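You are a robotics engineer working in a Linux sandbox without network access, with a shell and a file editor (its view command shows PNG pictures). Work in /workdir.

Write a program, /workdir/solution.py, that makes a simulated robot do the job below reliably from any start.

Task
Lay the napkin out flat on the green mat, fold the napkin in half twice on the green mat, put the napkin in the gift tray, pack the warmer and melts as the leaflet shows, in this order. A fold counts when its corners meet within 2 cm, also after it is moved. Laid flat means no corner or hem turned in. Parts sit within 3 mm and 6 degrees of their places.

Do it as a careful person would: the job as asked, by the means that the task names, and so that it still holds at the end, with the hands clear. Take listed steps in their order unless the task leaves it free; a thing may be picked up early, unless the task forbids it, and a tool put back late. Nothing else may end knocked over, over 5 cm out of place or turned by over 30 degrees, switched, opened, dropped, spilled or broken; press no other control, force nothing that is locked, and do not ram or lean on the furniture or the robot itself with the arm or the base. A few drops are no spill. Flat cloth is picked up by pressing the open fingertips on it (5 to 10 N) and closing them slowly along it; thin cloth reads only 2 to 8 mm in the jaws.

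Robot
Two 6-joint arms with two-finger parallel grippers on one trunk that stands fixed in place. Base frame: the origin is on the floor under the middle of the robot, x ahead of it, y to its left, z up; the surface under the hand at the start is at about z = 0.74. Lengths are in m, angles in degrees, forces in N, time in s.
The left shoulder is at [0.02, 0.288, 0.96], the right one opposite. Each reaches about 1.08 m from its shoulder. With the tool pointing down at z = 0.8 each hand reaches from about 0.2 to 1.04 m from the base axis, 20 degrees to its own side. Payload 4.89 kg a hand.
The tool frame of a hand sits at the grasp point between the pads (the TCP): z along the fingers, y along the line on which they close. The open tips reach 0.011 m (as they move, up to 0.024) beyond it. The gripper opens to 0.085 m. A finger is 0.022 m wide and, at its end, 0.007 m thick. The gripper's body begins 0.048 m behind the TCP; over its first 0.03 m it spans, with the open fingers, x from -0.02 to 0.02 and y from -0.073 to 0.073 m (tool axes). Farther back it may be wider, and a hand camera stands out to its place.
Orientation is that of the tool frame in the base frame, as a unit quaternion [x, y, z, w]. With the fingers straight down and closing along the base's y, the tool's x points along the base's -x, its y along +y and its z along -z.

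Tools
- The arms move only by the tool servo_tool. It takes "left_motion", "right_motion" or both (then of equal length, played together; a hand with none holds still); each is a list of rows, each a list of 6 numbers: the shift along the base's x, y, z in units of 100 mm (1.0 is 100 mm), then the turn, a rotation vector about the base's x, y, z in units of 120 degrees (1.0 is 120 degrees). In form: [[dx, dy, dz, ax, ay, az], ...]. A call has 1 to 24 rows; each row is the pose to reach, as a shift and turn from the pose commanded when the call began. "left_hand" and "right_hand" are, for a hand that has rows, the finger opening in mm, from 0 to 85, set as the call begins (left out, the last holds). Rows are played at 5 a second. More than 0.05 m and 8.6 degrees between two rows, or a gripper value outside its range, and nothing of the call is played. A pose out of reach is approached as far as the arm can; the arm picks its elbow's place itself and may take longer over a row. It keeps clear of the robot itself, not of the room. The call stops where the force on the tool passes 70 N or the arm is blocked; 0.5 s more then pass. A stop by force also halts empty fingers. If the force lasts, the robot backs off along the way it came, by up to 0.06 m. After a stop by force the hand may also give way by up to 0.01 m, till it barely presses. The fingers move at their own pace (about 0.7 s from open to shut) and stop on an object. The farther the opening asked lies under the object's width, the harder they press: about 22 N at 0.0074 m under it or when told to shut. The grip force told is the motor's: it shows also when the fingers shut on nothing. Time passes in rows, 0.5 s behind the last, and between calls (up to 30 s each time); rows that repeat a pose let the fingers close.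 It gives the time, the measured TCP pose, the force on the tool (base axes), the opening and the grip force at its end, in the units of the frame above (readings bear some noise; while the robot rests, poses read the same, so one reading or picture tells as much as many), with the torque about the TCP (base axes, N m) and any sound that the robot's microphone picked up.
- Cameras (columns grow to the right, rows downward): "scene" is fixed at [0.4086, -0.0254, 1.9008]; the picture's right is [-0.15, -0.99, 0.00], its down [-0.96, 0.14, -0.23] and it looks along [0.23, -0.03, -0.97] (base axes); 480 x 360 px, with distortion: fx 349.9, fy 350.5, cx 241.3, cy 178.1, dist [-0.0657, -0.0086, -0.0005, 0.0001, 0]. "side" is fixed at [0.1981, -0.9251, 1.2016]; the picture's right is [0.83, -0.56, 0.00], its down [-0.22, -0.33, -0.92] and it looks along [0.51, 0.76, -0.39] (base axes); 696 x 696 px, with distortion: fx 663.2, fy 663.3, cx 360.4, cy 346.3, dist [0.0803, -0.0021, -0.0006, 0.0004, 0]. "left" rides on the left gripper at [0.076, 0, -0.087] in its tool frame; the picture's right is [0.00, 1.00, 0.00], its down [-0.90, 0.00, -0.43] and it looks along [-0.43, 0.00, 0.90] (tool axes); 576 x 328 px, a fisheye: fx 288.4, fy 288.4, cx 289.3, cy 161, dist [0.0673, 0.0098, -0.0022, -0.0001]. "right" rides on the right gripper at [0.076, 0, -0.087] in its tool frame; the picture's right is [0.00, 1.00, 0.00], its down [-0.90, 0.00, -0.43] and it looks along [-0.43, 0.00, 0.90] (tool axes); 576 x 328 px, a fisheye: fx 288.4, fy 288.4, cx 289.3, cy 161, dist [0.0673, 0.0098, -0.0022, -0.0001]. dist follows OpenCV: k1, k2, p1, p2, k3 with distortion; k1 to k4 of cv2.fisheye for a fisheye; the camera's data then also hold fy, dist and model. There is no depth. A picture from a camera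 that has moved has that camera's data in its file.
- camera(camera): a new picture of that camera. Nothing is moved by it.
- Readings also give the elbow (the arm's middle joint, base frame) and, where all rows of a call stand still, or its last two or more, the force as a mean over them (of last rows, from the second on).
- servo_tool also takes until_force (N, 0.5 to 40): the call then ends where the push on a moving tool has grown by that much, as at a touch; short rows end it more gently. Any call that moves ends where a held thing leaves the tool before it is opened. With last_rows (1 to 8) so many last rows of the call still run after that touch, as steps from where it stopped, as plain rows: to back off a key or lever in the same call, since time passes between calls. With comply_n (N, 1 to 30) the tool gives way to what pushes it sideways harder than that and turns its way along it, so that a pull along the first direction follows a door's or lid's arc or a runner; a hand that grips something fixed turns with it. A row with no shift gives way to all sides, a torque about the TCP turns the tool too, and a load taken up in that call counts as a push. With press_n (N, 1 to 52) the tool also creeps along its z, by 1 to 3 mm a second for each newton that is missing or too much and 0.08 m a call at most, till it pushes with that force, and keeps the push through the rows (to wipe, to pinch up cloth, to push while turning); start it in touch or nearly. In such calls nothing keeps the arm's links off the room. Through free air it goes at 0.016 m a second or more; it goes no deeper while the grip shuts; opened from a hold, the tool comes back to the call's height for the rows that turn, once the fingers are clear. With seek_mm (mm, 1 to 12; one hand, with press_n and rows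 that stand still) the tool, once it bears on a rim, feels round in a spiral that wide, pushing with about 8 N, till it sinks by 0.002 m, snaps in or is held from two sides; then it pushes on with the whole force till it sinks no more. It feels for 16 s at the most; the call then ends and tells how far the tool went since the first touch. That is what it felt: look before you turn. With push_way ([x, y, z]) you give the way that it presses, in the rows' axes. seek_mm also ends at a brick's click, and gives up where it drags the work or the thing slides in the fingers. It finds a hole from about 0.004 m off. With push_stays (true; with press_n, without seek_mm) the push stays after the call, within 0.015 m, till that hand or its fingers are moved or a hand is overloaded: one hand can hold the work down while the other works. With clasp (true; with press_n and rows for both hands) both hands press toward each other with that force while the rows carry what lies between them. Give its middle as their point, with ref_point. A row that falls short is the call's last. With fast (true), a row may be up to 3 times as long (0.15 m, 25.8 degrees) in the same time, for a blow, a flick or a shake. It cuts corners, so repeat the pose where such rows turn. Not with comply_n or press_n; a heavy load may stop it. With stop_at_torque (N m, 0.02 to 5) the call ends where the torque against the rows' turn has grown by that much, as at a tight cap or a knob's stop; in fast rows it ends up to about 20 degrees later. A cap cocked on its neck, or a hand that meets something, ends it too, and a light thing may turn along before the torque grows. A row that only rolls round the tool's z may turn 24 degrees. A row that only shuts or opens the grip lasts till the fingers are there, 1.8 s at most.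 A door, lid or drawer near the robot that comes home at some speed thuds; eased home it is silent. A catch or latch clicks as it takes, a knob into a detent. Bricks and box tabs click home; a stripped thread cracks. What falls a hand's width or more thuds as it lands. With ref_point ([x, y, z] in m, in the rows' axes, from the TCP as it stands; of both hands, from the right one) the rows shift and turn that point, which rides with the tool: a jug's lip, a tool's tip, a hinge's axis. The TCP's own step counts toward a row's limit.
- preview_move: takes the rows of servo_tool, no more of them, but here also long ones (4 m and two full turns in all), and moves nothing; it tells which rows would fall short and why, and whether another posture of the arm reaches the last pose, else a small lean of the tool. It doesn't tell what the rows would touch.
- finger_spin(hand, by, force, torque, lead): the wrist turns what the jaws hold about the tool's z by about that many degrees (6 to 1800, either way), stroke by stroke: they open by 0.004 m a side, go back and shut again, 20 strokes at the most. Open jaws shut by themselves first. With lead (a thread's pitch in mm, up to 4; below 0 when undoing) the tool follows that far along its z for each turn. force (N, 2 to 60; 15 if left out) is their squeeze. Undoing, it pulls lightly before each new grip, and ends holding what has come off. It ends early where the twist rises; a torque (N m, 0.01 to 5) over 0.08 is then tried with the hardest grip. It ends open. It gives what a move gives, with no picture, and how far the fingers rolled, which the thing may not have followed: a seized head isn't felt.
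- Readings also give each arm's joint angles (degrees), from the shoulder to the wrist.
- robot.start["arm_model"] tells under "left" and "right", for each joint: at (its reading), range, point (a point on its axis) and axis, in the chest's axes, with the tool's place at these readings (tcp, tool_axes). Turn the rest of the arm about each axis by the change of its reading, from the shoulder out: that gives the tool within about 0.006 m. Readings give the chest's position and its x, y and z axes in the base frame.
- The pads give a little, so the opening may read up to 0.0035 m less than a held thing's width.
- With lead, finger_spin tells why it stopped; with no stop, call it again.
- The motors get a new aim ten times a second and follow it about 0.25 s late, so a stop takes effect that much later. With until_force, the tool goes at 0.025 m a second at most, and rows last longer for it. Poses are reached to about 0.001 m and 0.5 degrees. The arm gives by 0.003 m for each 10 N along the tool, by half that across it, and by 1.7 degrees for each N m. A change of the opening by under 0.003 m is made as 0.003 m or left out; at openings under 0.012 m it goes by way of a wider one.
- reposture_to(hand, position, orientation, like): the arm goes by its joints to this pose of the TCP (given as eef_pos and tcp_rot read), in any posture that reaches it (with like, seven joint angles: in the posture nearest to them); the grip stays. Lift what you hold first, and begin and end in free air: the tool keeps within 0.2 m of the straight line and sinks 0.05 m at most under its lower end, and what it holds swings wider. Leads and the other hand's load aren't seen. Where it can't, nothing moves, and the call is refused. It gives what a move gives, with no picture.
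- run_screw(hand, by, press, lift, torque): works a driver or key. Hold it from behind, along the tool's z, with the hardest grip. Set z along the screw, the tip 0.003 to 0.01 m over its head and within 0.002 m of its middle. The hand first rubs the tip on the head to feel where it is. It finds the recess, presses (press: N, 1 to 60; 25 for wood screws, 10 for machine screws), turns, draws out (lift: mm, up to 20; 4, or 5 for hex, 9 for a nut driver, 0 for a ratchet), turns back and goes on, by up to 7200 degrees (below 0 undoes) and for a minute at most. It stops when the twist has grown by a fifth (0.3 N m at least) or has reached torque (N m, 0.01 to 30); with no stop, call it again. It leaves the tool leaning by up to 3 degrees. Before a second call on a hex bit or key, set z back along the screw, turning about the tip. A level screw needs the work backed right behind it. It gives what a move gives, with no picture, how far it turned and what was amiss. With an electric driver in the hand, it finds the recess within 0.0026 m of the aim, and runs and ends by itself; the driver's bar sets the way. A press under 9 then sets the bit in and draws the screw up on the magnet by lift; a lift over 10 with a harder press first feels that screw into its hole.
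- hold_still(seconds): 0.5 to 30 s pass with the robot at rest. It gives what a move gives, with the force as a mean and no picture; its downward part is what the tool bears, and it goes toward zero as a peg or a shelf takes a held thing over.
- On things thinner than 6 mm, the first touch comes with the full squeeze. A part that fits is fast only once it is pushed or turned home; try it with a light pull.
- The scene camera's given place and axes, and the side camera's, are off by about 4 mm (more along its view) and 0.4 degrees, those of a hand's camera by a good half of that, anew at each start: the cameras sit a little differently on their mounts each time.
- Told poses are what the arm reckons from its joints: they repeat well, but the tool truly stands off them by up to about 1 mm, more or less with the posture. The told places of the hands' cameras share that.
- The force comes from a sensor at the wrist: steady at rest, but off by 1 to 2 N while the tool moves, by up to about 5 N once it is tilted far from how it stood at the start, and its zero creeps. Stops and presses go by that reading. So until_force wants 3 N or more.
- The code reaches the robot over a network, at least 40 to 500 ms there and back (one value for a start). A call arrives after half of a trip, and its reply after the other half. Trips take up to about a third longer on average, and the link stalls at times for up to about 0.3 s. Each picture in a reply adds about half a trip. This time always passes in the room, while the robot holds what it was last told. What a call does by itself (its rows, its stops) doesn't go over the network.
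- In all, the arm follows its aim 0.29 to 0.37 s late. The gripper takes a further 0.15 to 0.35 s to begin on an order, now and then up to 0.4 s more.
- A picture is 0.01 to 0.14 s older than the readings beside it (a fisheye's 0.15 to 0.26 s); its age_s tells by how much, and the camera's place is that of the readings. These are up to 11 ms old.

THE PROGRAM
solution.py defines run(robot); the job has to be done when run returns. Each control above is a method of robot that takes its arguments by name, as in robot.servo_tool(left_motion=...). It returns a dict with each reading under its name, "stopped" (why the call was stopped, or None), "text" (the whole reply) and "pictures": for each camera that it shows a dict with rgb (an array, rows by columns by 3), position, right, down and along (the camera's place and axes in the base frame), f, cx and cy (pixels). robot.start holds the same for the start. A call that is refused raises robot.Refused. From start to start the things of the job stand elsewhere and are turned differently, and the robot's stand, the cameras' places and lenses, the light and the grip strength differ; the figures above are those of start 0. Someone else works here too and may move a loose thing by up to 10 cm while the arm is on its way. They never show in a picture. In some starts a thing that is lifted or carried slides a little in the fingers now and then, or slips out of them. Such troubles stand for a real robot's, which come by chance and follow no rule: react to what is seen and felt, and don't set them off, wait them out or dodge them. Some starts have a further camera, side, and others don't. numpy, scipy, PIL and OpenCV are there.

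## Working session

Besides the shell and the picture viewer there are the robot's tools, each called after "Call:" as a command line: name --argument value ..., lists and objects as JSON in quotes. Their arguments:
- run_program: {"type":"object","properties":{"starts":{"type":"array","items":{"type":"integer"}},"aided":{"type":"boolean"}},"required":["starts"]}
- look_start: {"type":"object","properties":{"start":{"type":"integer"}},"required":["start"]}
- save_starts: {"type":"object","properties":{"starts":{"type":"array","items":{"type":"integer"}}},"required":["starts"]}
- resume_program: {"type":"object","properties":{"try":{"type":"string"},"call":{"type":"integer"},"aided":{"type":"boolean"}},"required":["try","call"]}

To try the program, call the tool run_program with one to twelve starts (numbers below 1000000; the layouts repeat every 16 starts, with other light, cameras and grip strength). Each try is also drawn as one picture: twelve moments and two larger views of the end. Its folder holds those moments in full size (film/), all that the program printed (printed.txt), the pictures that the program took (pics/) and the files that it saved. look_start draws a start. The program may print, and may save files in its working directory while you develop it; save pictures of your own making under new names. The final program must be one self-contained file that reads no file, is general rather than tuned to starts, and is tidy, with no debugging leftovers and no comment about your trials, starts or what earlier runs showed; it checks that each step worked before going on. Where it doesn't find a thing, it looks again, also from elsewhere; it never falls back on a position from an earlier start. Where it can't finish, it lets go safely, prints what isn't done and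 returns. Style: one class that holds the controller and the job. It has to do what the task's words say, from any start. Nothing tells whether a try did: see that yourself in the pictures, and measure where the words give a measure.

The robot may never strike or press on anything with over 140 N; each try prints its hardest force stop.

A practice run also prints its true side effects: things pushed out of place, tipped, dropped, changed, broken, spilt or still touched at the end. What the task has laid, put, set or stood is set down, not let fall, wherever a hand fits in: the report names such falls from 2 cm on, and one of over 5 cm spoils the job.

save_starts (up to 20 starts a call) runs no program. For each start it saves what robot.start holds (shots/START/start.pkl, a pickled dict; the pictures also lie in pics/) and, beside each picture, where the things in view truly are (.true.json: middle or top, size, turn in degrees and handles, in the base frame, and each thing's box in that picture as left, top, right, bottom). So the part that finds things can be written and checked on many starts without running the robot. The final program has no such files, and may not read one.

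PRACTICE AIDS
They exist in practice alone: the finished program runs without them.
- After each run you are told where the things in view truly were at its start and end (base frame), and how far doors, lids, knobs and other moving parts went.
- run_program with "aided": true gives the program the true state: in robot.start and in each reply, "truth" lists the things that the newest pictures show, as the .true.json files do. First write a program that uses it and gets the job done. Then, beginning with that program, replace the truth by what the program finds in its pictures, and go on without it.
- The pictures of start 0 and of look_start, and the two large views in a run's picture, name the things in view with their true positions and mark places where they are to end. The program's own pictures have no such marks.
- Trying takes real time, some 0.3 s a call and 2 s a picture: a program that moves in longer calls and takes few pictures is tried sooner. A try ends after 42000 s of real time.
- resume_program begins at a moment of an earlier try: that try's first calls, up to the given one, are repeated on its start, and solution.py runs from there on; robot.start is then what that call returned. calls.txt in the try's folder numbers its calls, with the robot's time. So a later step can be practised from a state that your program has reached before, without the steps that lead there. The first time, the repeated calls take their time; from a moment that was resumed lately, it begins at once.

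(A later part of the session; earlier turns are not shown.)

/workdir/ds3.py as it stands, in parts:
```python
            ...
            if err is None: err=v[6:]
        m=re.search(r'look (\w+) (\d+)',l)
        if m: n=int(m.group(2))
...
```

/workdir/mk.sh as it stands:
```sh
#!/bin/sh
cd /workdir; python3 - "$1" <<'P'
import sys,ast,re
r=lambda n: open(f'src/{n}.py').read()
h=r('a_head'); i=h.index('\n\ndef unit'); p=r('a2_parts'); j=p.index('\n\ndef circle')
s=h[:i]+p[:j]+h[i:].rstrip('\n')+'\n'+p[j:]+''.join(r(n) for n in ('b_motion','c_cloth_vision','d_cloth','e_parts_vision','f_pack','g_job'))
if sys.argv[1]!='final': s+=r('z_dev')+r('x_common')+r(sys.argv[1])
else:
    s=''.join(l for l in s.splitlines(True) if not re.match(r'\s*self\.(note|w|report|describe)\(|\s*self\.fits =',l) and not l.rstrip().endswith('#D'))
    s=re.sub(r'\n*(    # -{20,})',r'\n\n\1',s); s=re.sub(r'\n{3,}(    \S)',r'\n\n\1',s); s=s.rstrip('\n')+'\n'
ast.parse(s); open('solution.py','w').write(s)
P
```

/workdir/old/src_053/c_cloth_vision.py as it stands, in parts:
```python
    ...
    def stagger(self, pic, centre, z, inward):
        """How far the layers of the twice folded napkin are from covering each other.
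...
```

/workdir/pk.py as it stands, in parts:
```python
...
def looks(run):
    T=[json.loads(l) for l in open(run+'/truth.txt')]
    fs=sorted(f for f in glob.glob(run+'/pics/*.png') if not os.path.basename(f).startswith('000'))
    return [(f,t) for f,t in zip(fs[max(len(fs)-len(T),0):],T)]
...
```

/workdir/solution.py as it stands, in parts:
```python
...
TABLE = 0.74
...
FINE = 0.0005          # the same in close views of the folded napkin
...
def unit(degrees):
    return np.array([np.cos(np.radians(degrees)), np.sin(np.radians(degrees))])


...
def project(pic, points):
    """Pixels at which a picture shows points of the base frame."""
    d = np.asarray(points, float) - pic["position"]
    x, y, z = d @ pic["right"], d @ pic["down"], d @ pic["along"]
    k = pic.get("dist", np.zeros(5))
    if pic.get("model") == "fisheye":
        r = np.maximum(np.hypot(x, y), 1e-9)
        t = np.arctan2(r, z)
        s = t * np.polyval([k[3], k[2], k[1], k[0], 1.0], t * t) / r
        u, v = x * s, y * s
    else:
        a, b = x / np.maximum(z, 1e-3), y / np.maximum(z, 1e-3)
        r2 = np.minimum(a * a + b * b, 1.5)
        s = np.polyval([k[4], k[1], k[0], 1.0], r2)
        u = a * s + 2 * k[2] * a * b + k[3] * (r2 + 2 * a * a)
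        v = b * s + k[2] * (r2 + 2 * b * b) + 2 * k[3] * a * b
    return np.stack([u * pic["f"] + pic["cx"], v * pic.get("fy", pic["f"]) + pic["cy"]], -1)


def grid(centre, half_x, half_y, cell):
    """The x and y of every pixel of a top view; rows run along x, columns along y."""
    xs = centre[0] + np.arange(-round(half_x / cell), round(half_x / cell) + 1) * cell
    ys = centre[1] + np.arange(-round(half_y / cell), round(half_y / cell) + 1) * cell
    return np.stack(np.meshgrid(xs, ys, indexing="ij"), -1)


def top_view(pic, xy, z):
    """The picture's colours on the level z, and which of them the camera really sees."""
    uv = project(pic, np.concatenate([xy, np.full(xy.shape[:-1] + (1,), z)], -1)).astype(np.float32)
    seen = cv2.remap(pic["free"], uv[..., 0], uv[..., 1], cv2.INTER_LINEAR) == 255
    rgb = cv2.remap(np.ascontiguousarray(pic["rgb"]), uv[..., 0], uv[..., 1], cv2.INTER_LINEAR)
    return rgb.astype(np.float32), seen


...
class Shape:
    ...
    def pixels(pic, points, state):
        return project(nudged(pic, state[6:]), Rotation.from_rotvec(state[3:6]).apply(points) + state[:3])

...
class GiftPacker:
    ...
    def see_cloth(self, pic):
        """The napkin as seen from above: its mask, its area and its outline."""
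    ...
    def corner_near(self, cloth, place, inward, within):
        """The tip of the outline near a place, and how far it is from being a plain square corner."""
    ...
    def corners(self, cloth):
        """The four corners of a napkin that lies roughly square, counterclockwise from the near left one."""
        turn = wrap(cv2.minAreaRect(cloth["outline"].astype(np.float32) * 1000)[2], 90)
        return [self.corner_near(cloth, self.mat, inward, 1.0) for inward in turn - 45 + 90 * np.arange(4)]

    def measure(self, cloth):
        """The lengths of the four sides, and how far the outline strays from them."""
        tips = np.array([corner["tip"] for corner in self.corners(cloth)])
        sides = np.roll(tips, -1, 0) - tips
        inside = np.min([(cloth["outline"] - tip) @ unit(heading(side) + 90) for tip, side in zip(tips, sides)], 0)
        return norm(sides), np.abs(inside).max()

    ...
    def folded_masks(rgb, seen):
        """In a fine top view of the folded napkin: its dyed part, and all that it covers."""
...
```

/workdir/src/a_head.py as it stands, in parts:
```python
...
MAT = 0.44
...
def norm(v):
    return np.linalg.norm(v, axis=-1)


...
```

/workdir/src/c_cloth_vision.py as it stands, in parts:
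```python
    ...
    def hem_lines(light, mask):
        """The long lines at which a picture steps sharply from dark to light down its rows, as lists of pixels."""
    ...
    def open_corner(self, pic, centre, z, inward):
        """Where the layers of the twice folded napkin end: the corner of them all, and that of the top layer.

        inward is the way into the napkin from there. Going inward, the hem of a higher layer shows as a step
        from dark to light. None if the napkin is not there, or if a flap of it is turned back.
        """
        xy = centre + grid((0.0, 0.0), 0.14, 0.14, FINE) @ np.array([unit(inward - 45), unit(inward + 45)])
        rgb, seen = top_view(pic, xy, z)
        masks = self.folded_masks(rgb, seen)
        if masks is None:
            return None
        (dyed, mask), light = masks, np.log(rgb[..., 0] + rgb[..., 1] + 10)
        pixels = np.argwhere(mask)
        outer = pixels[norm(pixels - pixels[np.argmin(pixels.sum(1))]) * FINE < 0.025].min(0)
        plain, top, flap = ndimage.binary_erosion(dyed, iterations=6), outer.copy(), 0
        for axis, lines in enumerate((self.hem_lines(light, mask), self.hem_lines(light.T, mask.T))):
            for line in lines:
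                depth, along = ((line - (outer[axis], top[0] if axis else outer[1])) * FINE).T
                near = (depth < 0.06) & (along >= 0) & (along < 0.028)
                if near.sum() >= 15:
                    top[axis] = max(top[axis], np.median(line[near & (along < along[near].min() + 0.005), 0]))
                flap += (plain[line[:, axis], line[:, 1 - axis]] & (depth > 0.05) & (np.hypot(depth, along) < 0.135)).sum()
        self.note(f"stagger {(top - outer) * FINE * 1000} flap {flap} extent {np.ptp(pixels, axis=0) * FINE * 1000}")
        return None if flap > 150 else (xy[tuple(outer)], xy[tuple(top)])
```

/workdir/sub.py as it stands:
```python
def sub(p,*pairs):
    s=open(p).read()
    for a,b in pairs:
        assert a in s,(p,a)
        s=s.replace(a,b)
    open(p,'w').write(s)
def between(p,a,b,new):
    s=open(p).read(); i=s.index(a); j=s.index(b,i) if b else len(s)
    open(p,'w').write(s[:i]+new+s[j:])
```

```bash
cd /workdir; cat > om.py <<'E'
import sys,re,glob,ast,numpy as np
from itertools import combinations as cb
def sp(C): return '%2.0f/%2.0f'%(max(np.linalg.norm(a-b) for a,b in cb(C,2)), max(np.linalg.norm((a-b)[:2]) for a,b in cb(C,2)))
rows=[]
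for d in sorted(sum((glob.glob(f'runs/{r}_*') for r in sys.argv[1:]),[])):
    idx=None; s=None; far=None
    for l in open(d+'/log.txt'):
        if 'GATE mat' in l and idx is not None:
            g=float(l.split()[-1]); R=C[order]; o=R-R[0]
            s=f'{d[5:8]}_{d[-3:]} g{g:4.2f} '+' '.join(pre[-4:])+' MAT '+sp(C)+' '+''.join('(%3d,%3d,%2d)'%(*a[:2],b[2]) for a,b in zip(o[1:],R[1:]))+' b moved %3d %3d'%tuple((R[0]-B0)[:2]); rows.append([s]); s=rows[-1]
        m=re.match(r'\[\d+s c([\d.]+)\] N(\d+) (.*?) ?(area [\d.]+)? ?TRUE open (\S+) top (\S+) (\[\[.*\]\])',l)
        if not m: continue
        t=m.group(3); C=np.array(ast.literal_eval(m.group(7)))
        if t.startswith('tips'):
            idx={(sx,sy):int(np.argmax(C[:,0]*sx+C[:,1]*sy)) for sx in (1,-1) for sy in (1,-1)}; order=[idx[1,-1],idx[1,1],idx[-1,1],idx[-1,-1]]; pre=[]; s=None
        elif idx is not None:
            if t.startswith('lifted'): B0=C[order[0]]
            if t.startswith(('down','opened','brushed')): pre.append(sp(C))
            if s is not None and t.startswith(('swept','swung','over','landed','stowed')): s.append(t[:3]+' '+sp(C))
            if s is not None and t.startswith('stowed'):
                R=C[order]; o=R-R[0]; s.append(''.join('(%3d,%3d)'%(a[1],-a[0]) for a in o[1:]))
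            if t.startswith(('abandon','stowed','tip ')): s=None
for r in rows: print(' '.join(r))
E
python3 om.py 055 056 057 060 | cut -c1-250
```

```text
056_113 g0.76 42/34 35/26 23/23 23/23 MAT 23/23 ( -5,  8, 1)( 18,  7, 3)(  6,  7,13) b moved  -1   4 swe 24/24 swu 19/19 ove 16/16 lan 23/19 sto 22/19 (-11,  8)(  3,  6)(-15, 11)
056_114 g0.64 68/67 66/63 18/10 15/10 MAT 15/10 ( -1,  6, 2)(  0,  9,13)( -8,  3,13) b moved  31  -6 swe 18/12 swu 25/21 ove 19/ 9 lan 29/26 sto 29/26 (-10,  6)(-13,  3)(-26,  3)
056_115 g2.46 44/40 46/38 36/34 36/35 MAT 36/35 ( -8,  9, 1)( 15,  8,14)( 11,-20,11) b moved  40   7
056_115 g0.43 41/36 30/24 20/18 20/18 MAT 20/18 ( -5,  8, 2)( 13,  4, 9)(  9,  1,15) b moved  16  -1 swe 20/20 swu 20/14 ove 17/14 lan 25/21 sto 27/23 (-13,  8)( -3, 10)(-17, 15)
056_116 g0.61 43/40 47/46 26/24 15/11 MAT 15/11 (  7,  5, 4)(  7, -3, 3)( -2,  3,13) b moved  52   4 swe 13/ 9 swu 18/16 ove 18/16 lan 20/18 sto 20/19 (  2,  3)( -1, -2)(-16,  8)
056_118 g0.36 49/49 50/46 14/11 15/11 MAT 15/11 (  7,  9, 2)(  8, -1, 1)(  4,  0,13) b moved  14   2 swe 17/11 swu 18/15 ove 15/13 lan 23/19 sto 24/19 (  3,  5)(  2, -6)(-15, -2)
056_119 g0.50 47/44 43/32 34/20 23/18 MAT 23/18 (-17,  5, 9)( -3, -2,21)( -5,  1,23) b moved  68   2 swe 28/18 swu 33/23 ove 19/17 lan 33/22 sto 34/22 (-18, -1)(-10, -5)(-22,  2)
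056_120 g1.26 62/36 41/37 52/50 18/18 MAT 18/18 ( -1,  3, 2)( 17,  1, 3)(  9, -3, 5) b moved  26   1
056_120 g0.00 39/29 54/54 27/24 27/24 MAT 27/24 ( 21, 12,11)( 19, 11,11)( 14, 17,14) b moved   6   0 swe 28/25 swu 27/24 ove 28/27 lan 21/19 sto 20/17 ( -3,  1)( -4, -1)(-14, 10)
056_121 g0.55 44/38 47/36 30/17 23/22 MAT 23/22 ( -2,  2, 5)( 16, -7,10)( 19, -3,13) b moved  38   9 swe 24/22 swu 21/19 ove 23/23 lan 22/17 sto 23/18 (  1,  0)( 10,-13)( 15,-10)
056_122 g inf 93/93 94/93 94/93 94/93 MAT 94/93 (  3,  8, 1)(  0,  1, 9)(-76,-42, 3) b moved  -2   9
056_122 g2.04 58/50 55/45 13/13 14/14 MAT 14/14 ( -1,  3, 6)(  5,  0, 8)( -9, -2,11) b moved  30  -4
056_122 g0.20 39/35 32/25 22/14 23/20 MAT 23/20 ( -8,  6, 2)( 10,  3,13)( 11,  1,13) b moved  26   4 swe 22/19 swu 22/18 ove 26/26 lan 23/18 sto 23/18 (-14,  6)(  2, -2)( -4,  3)
056_123 g0.72 51/43 41/39 19/18 19/18 MAT 19/18 ( -2,  6, 1)( 16,  5, 8)(  7,  7,13) b moved   7  -1 swe 19/18 swu 17/15 ove 16/16 lan 21/17 sto 21/17 ( -7,  5)(  4,  5)(-11, 12)
056_123 g0.15 48/43 35/27 14/10 15/10 MAT 15/10 (  7,  3, 5)(  3,  3, 7)( -3,  2,16) b moved  12  -2 swe 16/13 swu 29/29 ove 34/34 lan 41/41 sto 41/41 (  2, -1)(-24,  8)(-36, 15)
060_100 g0.29 55/47 48/37 30/29 34/34 MAT 34/34 ( -2, -2, 4)( 17, -4, 1)(-10,-25, 4) b moved  43   3 swe 35/35 swu 34/34 ove 35/31 lan 35/35 sto 36/36 ( -1, -1)( 16,  1)( -6,-28)
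060_101 g0.96 50/43 53/41 21/17 19/16 MAT 19/16 ( -6, 11, 2)(  4, -2,11)( -5, -3,15) b moved   1   9 swe 20/17 swu 24/19 ove 25/22 lan 42/42 sto 42/41 (-20, 18)(-22, 12)(-37, 18)
060_102 g0.43 49/46 42/41 17/12 18/15 MAT 18/15 ( -1,  1, 3)( 14, -2,12)(  6,  4,15) b moved   2   4 swe 20/17 swu 17/16 ove 19/19 lan 19/16 sto 18/15 (  0,  1)( 12, -8)( -1,  0)
060_103 g1.87 55/46 45/43 40/34 42/31 MAT 42/31 ( -2,  6, 1)(  8,  1, 8)(-14,-21,31) b moved  19   7
060_103 g0.40 61/52 53/52 54/54 54/54 MAT 54/54 ( 33, 43, 5)( 37, 39, 5)( 34, 38, 9) b moved  66   5 swe 55/55 swu 53/53 ove 49/49 lan 14/13 sto 13/13 (  1,  2)(  0, -1)(-12,  1)
060_104 g0.25 67/48 40/27 10/ 9  9/ 9 MAT  9/ 9 (  1,  7, 5)(  2,  3, 5)( -6,  6, 8) b moved  15  -2 swe 15/15 swu 15/15 ove 17/12 lan 14/14 sto 14/14 ( -2,  5)(  1, -1)(-13, -1)
060_104 g1.13 42/39 39/39 20/20 18/18 MAT 18/18 ( -3,  5, 4)(  2, -5, 7)(-15,  0, 9) b moved   5  10 swe 19/19 swu 18/18
060_106 g0.61 57/49 51/48 12/12 14/14 MAT 14/14 ( -2,  4, 2)(  5,  2, 1)(  8, -6, 2) b moved  26   5 swe 14/14 swu 15/15 ove 18/18 lan 15/15 sto 13/13 (  0,  1)(  9, -3)(  7,-10)
060_107 g1.83 51/47 48/47 48/47 48/48 MAT 48/48 (  7, 43, 4)( 22, 43, 4)( -4, 40,22) b moved  16   7
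060_108 g inf 51/43 62/62 61/61 60/60 MAT 60/60 ( -4,  8, 9)(-39,-10, 8)(-55,-23, 9) b moved  36  20
060_109 g1.07 58/47 41/37 18/12 17/12 MAT 17/12 ( -1,  4, 5)(  4, -5, 9)( -7, -6,18) b moved   5   5 swe 17/12 swu 19/17 ove 13/13 lan 22/18 sto 21/17 ( -1,  2)(  0, -5)(-16,  1)
060_109 g1.08 51/48 54/53 26/20 22/15 MAT 22/15 (  0,  7, 6)( -1,  3,14)(-14,  6,21) b moved  24  -2 swe 20/13 swu 28/23 ove 20/14 lan 29/25 sto 29/25 ( -1,  4)( -6, -1)(-25,  2)
060_110 g0.43 47/43 30/23 16/ 7 16/ 7 MAT 16/ 7 ( -1,  4, 2)( -2,  0, 9)( -7,  0,15) b moved   2   3 swe 16/ 8 swu 27/23 ove 27/26 lan 42/41 sto 43/43 (-33, 14)(-35, 12)(-41, 12)
060_110 g1.06 50/46 57/52 27/18 18/12 MAT 18/12 (  2, 10, 4)( -1, 12,14)( -8,  3,16) b moved  54   0 swe 16/11 swu 24/19 ove 23/16 lan 29/25 sto 27/22 ( -5,  5)(-16, 12)(-22,  4)
060_111 g0.79 52/49 49/48 24/21 26/24 MAT 34/33 (  7, -6, 5)( 28,-16, 7)( 27,-19,11) b moved  13  -1 swe 35/34 swu 31/28 ove 31/30 lan 30/25 sto 30/27 (  1, -7)( 16,-18)( 14,-23)
060_112 g inf 48/42 38/35 31/22 25/25 MAT 25/25 (-13,  5, 1)( 10, -4, 1)( -8,  3,13) b moved  48   4
060_112 g0.89 59/58 47/43 26/17 25/16 MAT 25/16 ( -4,  5, 2)( -2, -5,12)(-16, -3,20) b moved  13   5 swe 25/17 swu 28/21 ove 18/12 lan 28/23 sto 29/23 ( -1,  0)( -7,-13)(-22, -7)
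```

```bash
cd /workdir; ./mk.sh run36; cat > rh.py <<'E'
# height of corners from survey + hover parallax
import re,glob,ast,numpy as np,pk,rc,pickle,solution as S
from solution import *
rows=[]
for d in sorted(sum((glob.glob(f'runs/{r}_*') for r in ('055','056','057','060')),[])):
    c=rc.ctl(d); L=pk.looks(d); last=None; sv=None
    for l in open(d+'/log.txt'):
        m=re.search(r'look (\w+) (\d+)',l)
        if m: last=int(m.group(2))
        if ' SEEN 0' in l: sv=last
        m=re.search(r'N(\d+) (tips|raised corner).*TRUE.*(\[\[.*\]\])',l)
        if m:
            try:
                p=rc.pic(c,*L[sv-1]); K=c.corners(c.see_cloth(p)); T=np.array(ast.literal_eval(m.group(3)))/1000
                for n,ks in ((last-2,(2,3)),(last-1,(0,1))):
                    q=rc.pic(c,*L[n]); cl=c.see_cloth(q)
                    for k in ks:
                        h=c.corner_near(cl,K[k]['tip'],K[k]['inward'],0.025)
                        t=T[np.argmin(norm(T[:,:2]+c.mat-h['tip']))]
                        sl=lambda pic,x:(x-pic['position'][:2])/(pic['position'][2]-TABLE)
                        rows.append(dict(run=d[5:8]+'_'+d[-3:],N=int(m.group(1)),kind=m.group(2),k=k,z=t[2],s=K[k]['tip']-c.mat-t[:2],h=h['tip']-c.mat-t[:2],ss=sl(p,K[k]['tip']),sh=sl(q,h['tip']),fs=K[k]['flaw'],fh=h['flaw'],sv=sv,n=n+1))
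            except Exception as e: print(d,m.group(1),repr(e))
pickle.dump(rows,open('rh.pkl','wb'))
for r in sorted([r for r in rows if r['k']==2],key=lambda r:r['z']):
    g=r['sh']-r['ss']; est=(r['h']-r['s'])@g/(g@g)+0.003
    print(r['run'],r['N'],r['kind'][:4],'z %2.0f est %3.0f'%(r['z']*1000,est*1000),'diff',np.round((r['h']-r['s'])*1000).astype(int),'g',g.round(2),'flaw %.1f %.1f'%(r['fs'],r['fh']))
E
time python3 rh.py
```

```text
056_114 9 tips z  1 est   0 diff [0 2] g [-0.07 -0.56] flaw 0.4 0.3
056_115 9 tips z  1 est  -2 diff [-2  3] g [-0.06 -0.56] flaw 0.6 0.6
056_117 35 tips z  1 est   3 diff [0 0] g [-0.11 -0.5 ] flaw 0.7 0.7
056_117 76 rais z  1 est -22 diff [9 9] g [-0.08 -0.41] flaw 0.7 1.0
056_120 30 tips z  1 est   3 diff [1 0] g [-0.07 -0.55] flaw 0.4 0.7
056_121 13 tips z  1 est  -1 diff [3 2] g [-0.11 -0.48] flaw 0.2 0.4
056_123 48 tips z  1 est   0 diff [0 2] g [-0.12 -0.48] flaw 0.6 0.5
056_124 47 tips z  1 est   3 diff [0 0] g [-0.13 -0.51] flaw 0.3 0.4
057_115 9 tips z  1 est   9 diff [-4 -3] g [-0.06 -0.6 ] flaw 0.9 1.5
060_102 11 tips z  1 est  -4 diff [2 3] g [-0.12 -0.48] flaw 0.4 0.5
060_102 37 tips z  1 est   0 diff [0 2] g [-0.08 -0.58] flaw 0.6 0.3
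060_104 9 tips z  1 est   2 diff [2 0] g [-0.15 -0.51] flaw 0.5 0.5
060_104 65 tips z  1 est   2 diff [1 0] g [-0.13 -0.52] flaw 0.3 0.5
060_106 62 tips z  1 est   6 diff [ 0 -2] g [-0.14 -0.5 ] flaw 0.5 0.3
060_109 56 tips z  1 est   5 diff [ 0 -2] g [-0.15 -0.58] flaw 0.3 0.5
060_111 11 tips z  1 est   8 diff [ 0 -3] g [-0.08 -0.54] flaw 0.6 0.7
056_117 79 tips z  2 est   5 diff [ 0 -2] g [-0.14 -0.57] flaw 0.5 0.4
056_122 74 tips z  2 est   0 diff [0 2] g [-0.05 -0.57] flaw 0.4 0.5
056_123 11 tips z  2 est   0 diff [1 2] g [-0.07 -0.57] flaw 0.3 0.4
057_118 11 tips z  2 est   3 diff [0 0] g [-0.15 -0.48] flaw 0.8 0.6
057_120 7 tips z  2 est   3 diff [0 0] g [-0.05 -0.56] flaw 0.3 0.3
060_108 9 tips z  2 est   2 diff [1 0] g [-0.17 -0.53] flaw 0.2 0.3
060_108 58 tips z  2 est   6 diff [-1 -2] g [-0.06 -0.55] flaw 0.3 0.5
056_116 11 tips z  3 est   6 diff [-2 -2] g [-0.13 -0.51] flaw 0.7 0.4
060_106 9 tips z  3 est   6 diff [-1 -2] g [-0.15 -0.52] flaw 0.6 0.5
060_109 9 tips z  3 est   7 diff [-3 -2] g [-0.18 -0.56] flaw 0.4 0.4
056_124 17 tips z  4 est   2 diff [2 0] g [-0.12 -0.54] flaw 0.4 0.2
056_117 45 tips z  5 est   3 diff [0 0] g [-0.07 -0.53] flaw 0.5 0.3
060_100 30 tips z  5 est   3 diff [0 0] g [-0.17 -0.59] flaw 0.3 0.3
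060_108 34 tips z  5 est   8 diff [-1 -3] g [-0.05 -0.57] flaw 0.2 0.3
060_110 11 tips z  5 est   9 diff [-1 -3] g [-0.14 -0.55] flaw 0.4 0.2
056_113 9 tips z  6 est   6 diff [ 0 -2] g [-0.09 -0.57] flaw 0.6 0.8
056_117 9 tips z  6 est   7 diff [ 1 -3] g [-0.16 -0.54] flaw 0.3 0.2
057_121 9 tips z  6 est   5 diff [ 1 -2] g [-0.09 -0.55] flaw 0.3 0.2
057_113 11 tips z  7 est  11 diff [ 0 -5] g [-0.06 -0.59] flaw 0.6 0.4
060_101 11 tips z  7 est   5 diff [ 1 -2] g [-0.11 -0.52] flaw 0.5 0.4
060_103 9 tips z  7 est   5 diff [ 2 -2] g [-0.15 -0.53] flaw 0.3 0.3
060_112 9 tips z  7 est   6 diff [ 0 -2] g [-0.04 -0.57] flaw 0.2 0.1
057_114 9 tips z  8 est  12 diff [-3 -4] g [-0.15 -0.55] flaw 0.3 0.2
057_116 11 tips z  8 est   8 diff [ 0 -3] g [-0.12 -0.54] flaw 0.4 0.4
060_104 55 tips z  8 est   8 diff [ 1 -3] g [-0.05 -0.55] flaw 0.1 0.4
060_110 54 rais z  8 est   7 diff [ 3 -3] g [-0.14 -0.54] flaw 0.2 0.2
060_112 32 tips z  8 est   2 diff [3 0] g [-0.14 -0.54] flaw 0.3 0.4
056_119 15 tips z 10 est  11 diff [ 0 -5] g [-0.13 -0.56] flaw 0.2 0.4
060_101 70 rais z 10 est   8 diff [ 2 -3] g [-0.09 -0.52] flaw 0.5 0.8
056_115 34 tips z 11 est  13 diff [ 0 -6] g [-0.17 -0.57] flaw 0.5 0.3
060_110 57 tips z 12 est   8 diff [ 2 -3] g [-0.1  -0.53] flaw 0.5 0.4
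056_120 52 tips z 13 est  15 diff [-2 -6] g [-0.14 -0.49] flaw 0.8 0.5
057_123 9 tips z 14 est  13 diff [ 0 -6] g [-0.05 -0.58] flaw 0.1 0.3
060_103 30 tips z 14 est  16 diff [-2 -8] g [-0.1  -0.56] flaw 0.2 0.4
060_104 60 tips z 16 est  13 diff [-3 -4] g [-0.14 -0.48] flaw 0.7 0.7
056_120 9 tips z 17 est  19 diff [-2 -9] g [-0.14 -0.56] flaw 0.3 0.5
057_103 9 tips z 17 est  14 diff [ 0 -6] g [-0.12 -0.54] flaw 0.5 0.6
056_118 11 tips z 18 est  15 diff [-2 -6] g [-0.15 -0.51] flaw 0.6 0.6
056_122 9 tips z 19 est  19 diff [-2 -9] g [-0.13 -0.57] flaw 0.5 0.6
060_107 50 tips z 19 est  15 diff [-2 -6] g [-0.12 -0.49] flaw 0.8 0.4
057_105 9 rais z 20 est  22 diff [  0 -12] g [-0.07 -0.64] flaw 0.4 0.6
060_107 12 tips z 20 est  20 diff [ -1 -10] g [-0.09 -0.62] flaw 0.9 0.4
056_122 36 tips z 23 est  19 diff [ -1 -11] g [-0.21 -0.62] flaw 0.4 0.6
real	0m8.237s
user	0m7.375s
sys	0m0.962s
```

```bash
cd /workdir; python3 - <<'E'
from sub import sub
sub('src/c_cloth_vision.py',
('''        """Where the layers of the twice folded napkin end: the corner of them all, and that of the top layer.
''','''        """Where the layers of the twice folded napkin end: the top layer's corner, and the outermost on either edge.
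'''),
('''        outer = pixels[norm(pixels - pixels[np.argmin(pixels.sum(1))]) * FINE < 0.025].min(0)
        plain, top, flap = ndimage.binary_erosion(dyed, iterations=6), outer.copy(), 0
        for axis, lines in enumerate((self.hem_lines(light, mask), self.hem_lines(light.T, mask.T))):
''','''        pixels = pixels[norm(pixels - pixels[np.argmin(pixels.sum(1))]) * FINE < 0.025]
        plain, outer, top, tips, flap = ndimage.binary_erosion(dyed, iterations=6), pixels.min(0), pixels.min(0), [], 0
        for axis, lines in enumerate((self.hem_lines(light, mask), self.hem_lines(light.T, mask.T))):
            edge = pixels[(pixels[:, axis] - outer[axis]) * FINE < 0.0025]
            tips.append(edge[np.argmin(edge[:, 1 - axis])])
'''),
(''' flap {flap} extent {np.ptp(pixels, axis=0) * FINE * 1000}")''',''' flap {flap}")'''),
('''(xy[tuple(outer)], xy[tuple(top)])''','''np.array([xy[tuple(pixel)] for pixel in (top, *tips)])'''))
E
./mk.sh run36; cat > om2.py <<'E'
import re,glob,ast,numpy as np,pk,rc,pickle,solution as S
from solution import *
from scipy.spatial.distance import pdist
out=[]
for d in sorted(sum((glob.glob(f'runs/{r}_*') for r in ('055','056','057','060')),[])):
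    c=rc.ctl(d); c.note=lambda *a:0; L=pk.looks(d); last=sv=far=None
    for l in open(d+'/log.txt'):
        m=re.search(r'look (\w+) (\d+)',l)
        if m: last=int(m.group(2))
        m=re.search(r'N\d+ ends (\[\[.*?\]\])',l)
        if m: far=np.array(ast.literal_eval(m.group(1)))[2]/1000
        m=re.search(r'N\d+ stagger.*TRUE.*(\[\[.*\]\])',l)
        if m: T=np.array(ast.literal_eval(m.group(1)))/1000
        if 'GATE mat' in l:
            K=c.corners(c.see_cloth(rc.pic(c,*L[last-2])))
            e=c.open_corner(rc.pic(c,*L[last-1]),np.mean([k['tip'] for k in K],0),TABLE+.003,K[3]['inward'])
            if e is None: continue
            e=e-c.mat; b=T[np.argmin(T[:,2]+0.1*norm(T[:,:2]-far))]
            out.append([pdist(T).max(),pdist(T[:,:2]).max(),float(l.split()[-1])*.014,pdist(e).max(),pdist([*e,far]).max()])
            print(d[5:8]+'_'+d[-3:],'true %2.0f/%2.0f old %2.0f new %2.0f +far %2.0f'%tuple(np.array(out[-1])*1000),'e-far',np.round((e-far)*1000).astype(int).tolist(),'T-far',np.round((T[:,:2]-far)*1000).astype(int).tolist())
o=np.array(out)*1000; k=o[:,1]<35; D=o[k,2:]-o[k,1:2]; print(D.mean(0).round(1),D.std(0).round(1))
E
python3 om2.py
```

```text
056_113 true 23/23 old 11 new  9 +far 15 e-far [[7, 0], [15, 0], [13, 0]] T-far [[0, -8], [-5, 1], [18, -1], [6, -1]]
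056_114 true 15/10 old  9 new  6 +far 27 e-far [[23, -9], [26, -9], [24, -4]] T-far [[29, -5], [30, -2], [22, -8], [30, -11]]
056_115 true 36/35 old 34 new 36 +far 67 e-far [[63, -22], [53, 1], [35, 2]] T-far [[49, -26], [38, -6], [30, 3], [53, 2]]
056_115 true 20/18 old  6 new 10 +far 32 e-far [[27, -1], [30, -8], [22, -3]] T-far [[30, -1], [26, -4], [17, -5], [12, 3]]
056_116 true 15/11 old  9 new  8 +far 54 e-far [[46, 2], [52, 4], [54, 2]] T-far [[44, 2], [53, -4], [53, 4], [46, -1]]
056_118 true 15/11 old  5 new  4 +far 16 e-far [[12, 5], [15, 5], [16, 3]] T-far [[16, 7], [9, -2], [13, -2], [17, -3]]
056_119 true 23/18 old  7 new 12 +far 67 e-far [[65, 3], [67, -8], [61, 3]] T-far [[68, 0], [66, 3], [70, 2], [53, 7]]
056_120 true 18/18 old 18 new 16 +far 41 e-far [[25, -6], [41, -4], [41, -4]] T-far [[27, -3], [26, 0], [44, -2], [36, -6]]
056_120 true 27/24 old  0 new  5 +far  7 e-far [[7, 1], [5, -3], [2, -1]] T-far [[9, -1], [7, -2], [2, 4], [-12, -13]]
056_121 true 23/22 old  8 new 17 +far 61 e-far [[61, 4], [61, 3], [44, 8]] T-far [[60, 5], [41, 8], [39, 10], [57, 1]]
056_122 true 14/14 old 29 new 26 +far 36 e-far [[9, -6], [35, -6], [32, -4]] T-far [[30, -5], [30, -2], [36, -5], [21, -7]]
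056_122 true 23/20 old  3 new  8 +far 41 e-far [[40, 6], [41, 1], [35, 7]] T-far [[38, 5], [20, 8], [28, 2], [39, 3]]
056_123 true 19/18 old 10 new  9 +far 22 e-far [[13, 1], [22, -1], [19, 0]] T-far [[6, -1], [8, -7], [15, 0], [24, -2]]
056_123 true 15/10 old  2 new 10 +far 12 e-far [[10, -1], [11, -5], [1, -2]] T-far [[4, -5], [7, -8], [14, -4], [10, -4]]
060_100 true 34/34 old  4 new 11 +far 63 e-far [[62, -2], [61, -13], [61, -2]] T-far [[62, -1], [35, -22], [45, 3], [43, 1]]
060_101 true 19/16 old 13 new 11 +far 11 e-far [[0, 0], [5, 0], [-1, 9]] T-far [[8, -1], [-1, -2], [4, 1], [-2, 12]]
060_102 true 18/15 old  6 new 11 +far 13 e-far [[6, 3], [10, -8], [6, 1]] T-far [[0, 2], [1, 1], [7, 5], [15, -1]]
060_103 true 42/31 old 26 new 22 +far 27 e-far [[10, -10], [27, 3], [21, 6]] T-far [[21, 4], [19, 10], [29, 5], [7, -17]]
060_103 true 54/54 old  6 new  5 +far 79 e-far [[79, 1], [77, 3], [76, 6]] T-far [[75, 8], [79, 4], [76, 3], [42, -35]]
060_104 true  9/ 9 old  4 new  3 +far 17 e-far [[16, -5], [14, -2], [15, -3]] T-far [[14, -9], [15, -2], [16, -6], [8, -3]]
060_104 true 18/18 old 16 new 14 +far 14 e-far [[-5, 3], [8, 1], [3, 7]] T-far [[8, 3], [5, 8], [10, -2], [-7, 3]]
060_106 true 14/14 old  9 new 11 +far 35 e-far [[35, -2], [33, -2], [26, 3]] T-far [[28, 2], [26, 6], [33, 4], [36, -4]]
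060_107 true 48/48 old 26 new 24 +far 24 e-far [[-3, 7], [20, 10], [13, 11]] T-far [[8, 11], [23, 11], [-3, 8], [2, -32]]
060_109 true 17/12 old 15 new 10 +far 10 e-far [[-1, -4], [8, -2], [5, 4]] T-far [[7, 2], [6, 6], [11, -3], [0, -4]]
060_109 true 22/15 old 15 new 13 +far 26 e-far [[13, -2], [26, -4], [26, -4]] T-far [[28, -9], [28, -2], [27, -6], [14, -3]]
060_110 true 16/ 7 old  6 new  4 +far  4 e-far [[-2, 2], [2, 1], [2, 1]] T-far [[3, 0], [-2, 0], [5, 0], [4, 4]]
060_110 true 18/12 old 15 new 12 +far 51 e-far [[39, -3], [51, -2], [51, -2]] T-far [[52, -11], [44, -8], [51, 1], [54, -1]]
060_111 true 34/33 old 11 new 20 +far 34 e-far [[29, -18], [28, -15], [13, -7]] T-far [[9, -3], [30, -13], [30, -16], [2, 3]]
060_112 true 25/16 old 12 new 11 +far 13 e-far [[1, 4], [12, 5], [12, 4]] T-far [[17, 2], [1, -1], [15, -3], [13, 7]]
[-6.8 -5.7 12.3] [ 9.1  6.6 17.4]
```

```bash
cd /workdir; cat > om3.py <<'E'
import re,glob,ast,numpy as np,pk,rc,pickle,solution as S
from solution import *
from scipy.spatial.distance import pdist
out=[]
for d in sorted(sum((glob.glob(f'runs/{r}_*') for r in ('055','056','057','060')),[])):
    c=rc.ctl(d); c.note=lambda *a:0; L=pk.looks(d); last=sv=far=None
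    for l in open(d+'/log.txt'):
        m=re.search(r'look (\w+) (\d+)',l)
        if m: last=int(m.group(2))
        m=re.search(r'N\d+ tips.*TRUE.*(\[\[.*\]\])',l)
        if m:
            C=np.array(ast.literal_eval(m.group(1))); idx={(sx,sy):int(np.argmax(C[:,0]*sx+C[:,1]*sy)) for sx in (1,-1) for sy in (1,-1)}; order=[idx[1,-1],idx[1,1],idx[-1,1],idx[-1,-1]]
        m=re.search(r'N\d+ stagger.*TRUE.*(\[\[.*\]\])',l)
        if m: T=np.array(ast.literal_eval(m.group(1)))[order]/1000
        if 'GATE mat' in l:
            cl=c.see_cloth(rc.pic(c,*L[last-2])); K=c.corners(cl); sides,_=c.measure(cl); p=rc.pic(c,*L[last-1])
            centre=np.mean([k['tip'] for k in K],0); inward=K[3]['inward']
            e=c.open_corner(p,centre,TABLE+.003,inward)
            if e is None or pdist(e).max()>.021: continue
            A=np.array([unit(inward-45),unit(inward+45)]); xy=centre+grid((0.0,0.0),0.14,0.14,FINE)@A; mk=c.folded_masks(*top_view(p,xy,TABLE+.003))[1]
            P=np.argwhere(mk); lo=P.min(0); ext=[np.ptp(P[(P[:,1-a]>lo[1-a]+30)&(P[:,1-a]<lo[1-a]+80),a])*FINE*1000 for a in (0,1)]
            D=(T[:,:2]-T[0,:2])@A.T*-1000; E=(e-e[0])@A.T*-1000
            out.append((D[2:,0].max(),f'{d[5:8]}_{d[-3:]} true %2.0f over %3.0f %3.0f l2 %3.0f | new %2.0f stag %3.0f'%(pdist(T[:,:2]).max()*1000,D[3,0],D[2,0],D[1,0],pdist(e).max()*1000,E[:,0].max())+f' sides {np.round(sides*1000).astype(int)} ext {np.round(ext)} area {cl["area"]*1e4:.0f}'))
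for r in sorted(out): print(r[1])
E
python3 om3.py
```

```text
Traceback (most recent call last):
  File "/workdir/om3.py", line 14, in <module>
    if m: T=np.array(ast.literal_eval(m.group(1)))[order]/1000
                                                   ^^^^^
NameError: name 'order' is not defined
```

```bash
cd /workdir; sed -i 's/last=sv=far=None/last=sv=far=None; order=[0,1,2,3]/' om3.py; python3 om3.py
```

```text
060_110 true 12 over  -8  -3 l2   0 | new 12 stag  12 sides [168 166 168 166] ext [166. 170.] area 290
060_112 true 16 over -16  -2 l2  -4 | new 11 stag  11 sides [170 163 167 161] ext [167. 168.] area 293
056_119 true 18 over  -5  -2 l2 -18 | new 12 stag   5 sides [167 159 161 160] ext [168. 167.] area 287
060_110 true  7 over  -7  -2 l2  -1 | new  4 stag   4 sides [165 167 170 165] ext [168. 171.] area 293
060_109 true 15 over -15  -1 l2  -1 | new 13 stag  13 sides [167 169 163 171] ext [170. 173.] area 299
056_114 true 10 over  -8  -1 l2  -1 | new  6 stag   2 sides [166 166 169 163] ext [166. 171.] area 291
060_104 true 18 over -15   1 l2  -2 | new 14 stag  13 sides [167 168 163 157] ext [174. 171.] area 296
060_104 true  9 over  -6   2 l2   1 | new  3 stag  -0 sides [164 165 165 168] ext [169. 172.] area 294
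056_123 true 10 over  -3   3 l2   7 | new 10 stag   0 sides [165 164 163 170] ext [175. 165.] area 293
060_109 true 12 over  -7   4 l2  -1 | new 10 stag  10 sides [166 158 173 164] ext [170. 176.] area 297
060_101 true 16 over  -5   4 l2  -5 | new 11 stag   5 sides [169 163 166 164] ext [172. 179.] area 300
056_116 true 11 over  -2   7 l2   6 | new  8 stag   8 sides [167 162 165 165] ext [174. 170.] area 292
060_106 true 14 over   8   5 l2  -2 | new 11 stag  -0 sides [167 164 160 161] ext [170. 170.] area 283
056_118 true 11 over   4   8 l2   7 | new  4 stag   4 sides [167 164 171 162] ext [170. 173.] area 291
056_122 true 20 over  11  10 l2  -8 | new  8 stag   0 sides [168 165 152 168] ext [174. 170.] area 302
056_115 true 18 over   9  13 l2  -6 | new 10 stag   4 sides [164 171 166 172] ext [177. 173.] area 302
060_102 true 15 over   6  14 l2  -1 | new 11 stag   4 sides [171 164 164 167] ext [174. 168.] area 294
056_123 true 18 over   7  16 l2  -2 | new  9 stag   9 sides [168 169 164 171] ext [178. 172.] area 302
056_120 true 18 over   9  17 l2  -1 | new 16 stag  16 sides [167 168 155 163] ext [175. 166.] area 289
060_100 true 34 over  -5  17 l2  -2 | new 11 stag   1 sides [168 169 162 167] ext [176. 167.] area 295
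056_121 true 22 over  18  15 l2  -2 | new 17 stag  -0 sides [170 163 158 175] ext [176. 167.] area 302
056_120 true 24 over  13  19 l2  21 | new  5 stag  -0 sides [170 164 162 164] ext [170. 164.] area 288
056_113 true 23 over   7  19 l2  -4 | new  9 stag   8 sides [168 164 164 171] ext [182. 168.] area 296
060_111 true 33 over  29  30 l2   8 | new 20 stag  -0 sides [167 166 165 179] ext [182. 181.] area 309
060_103 true 54 over  33  36 l2  32 | new  5 stag  -0 sides [162 152 167 155] ext [169. 167.] area 274
```

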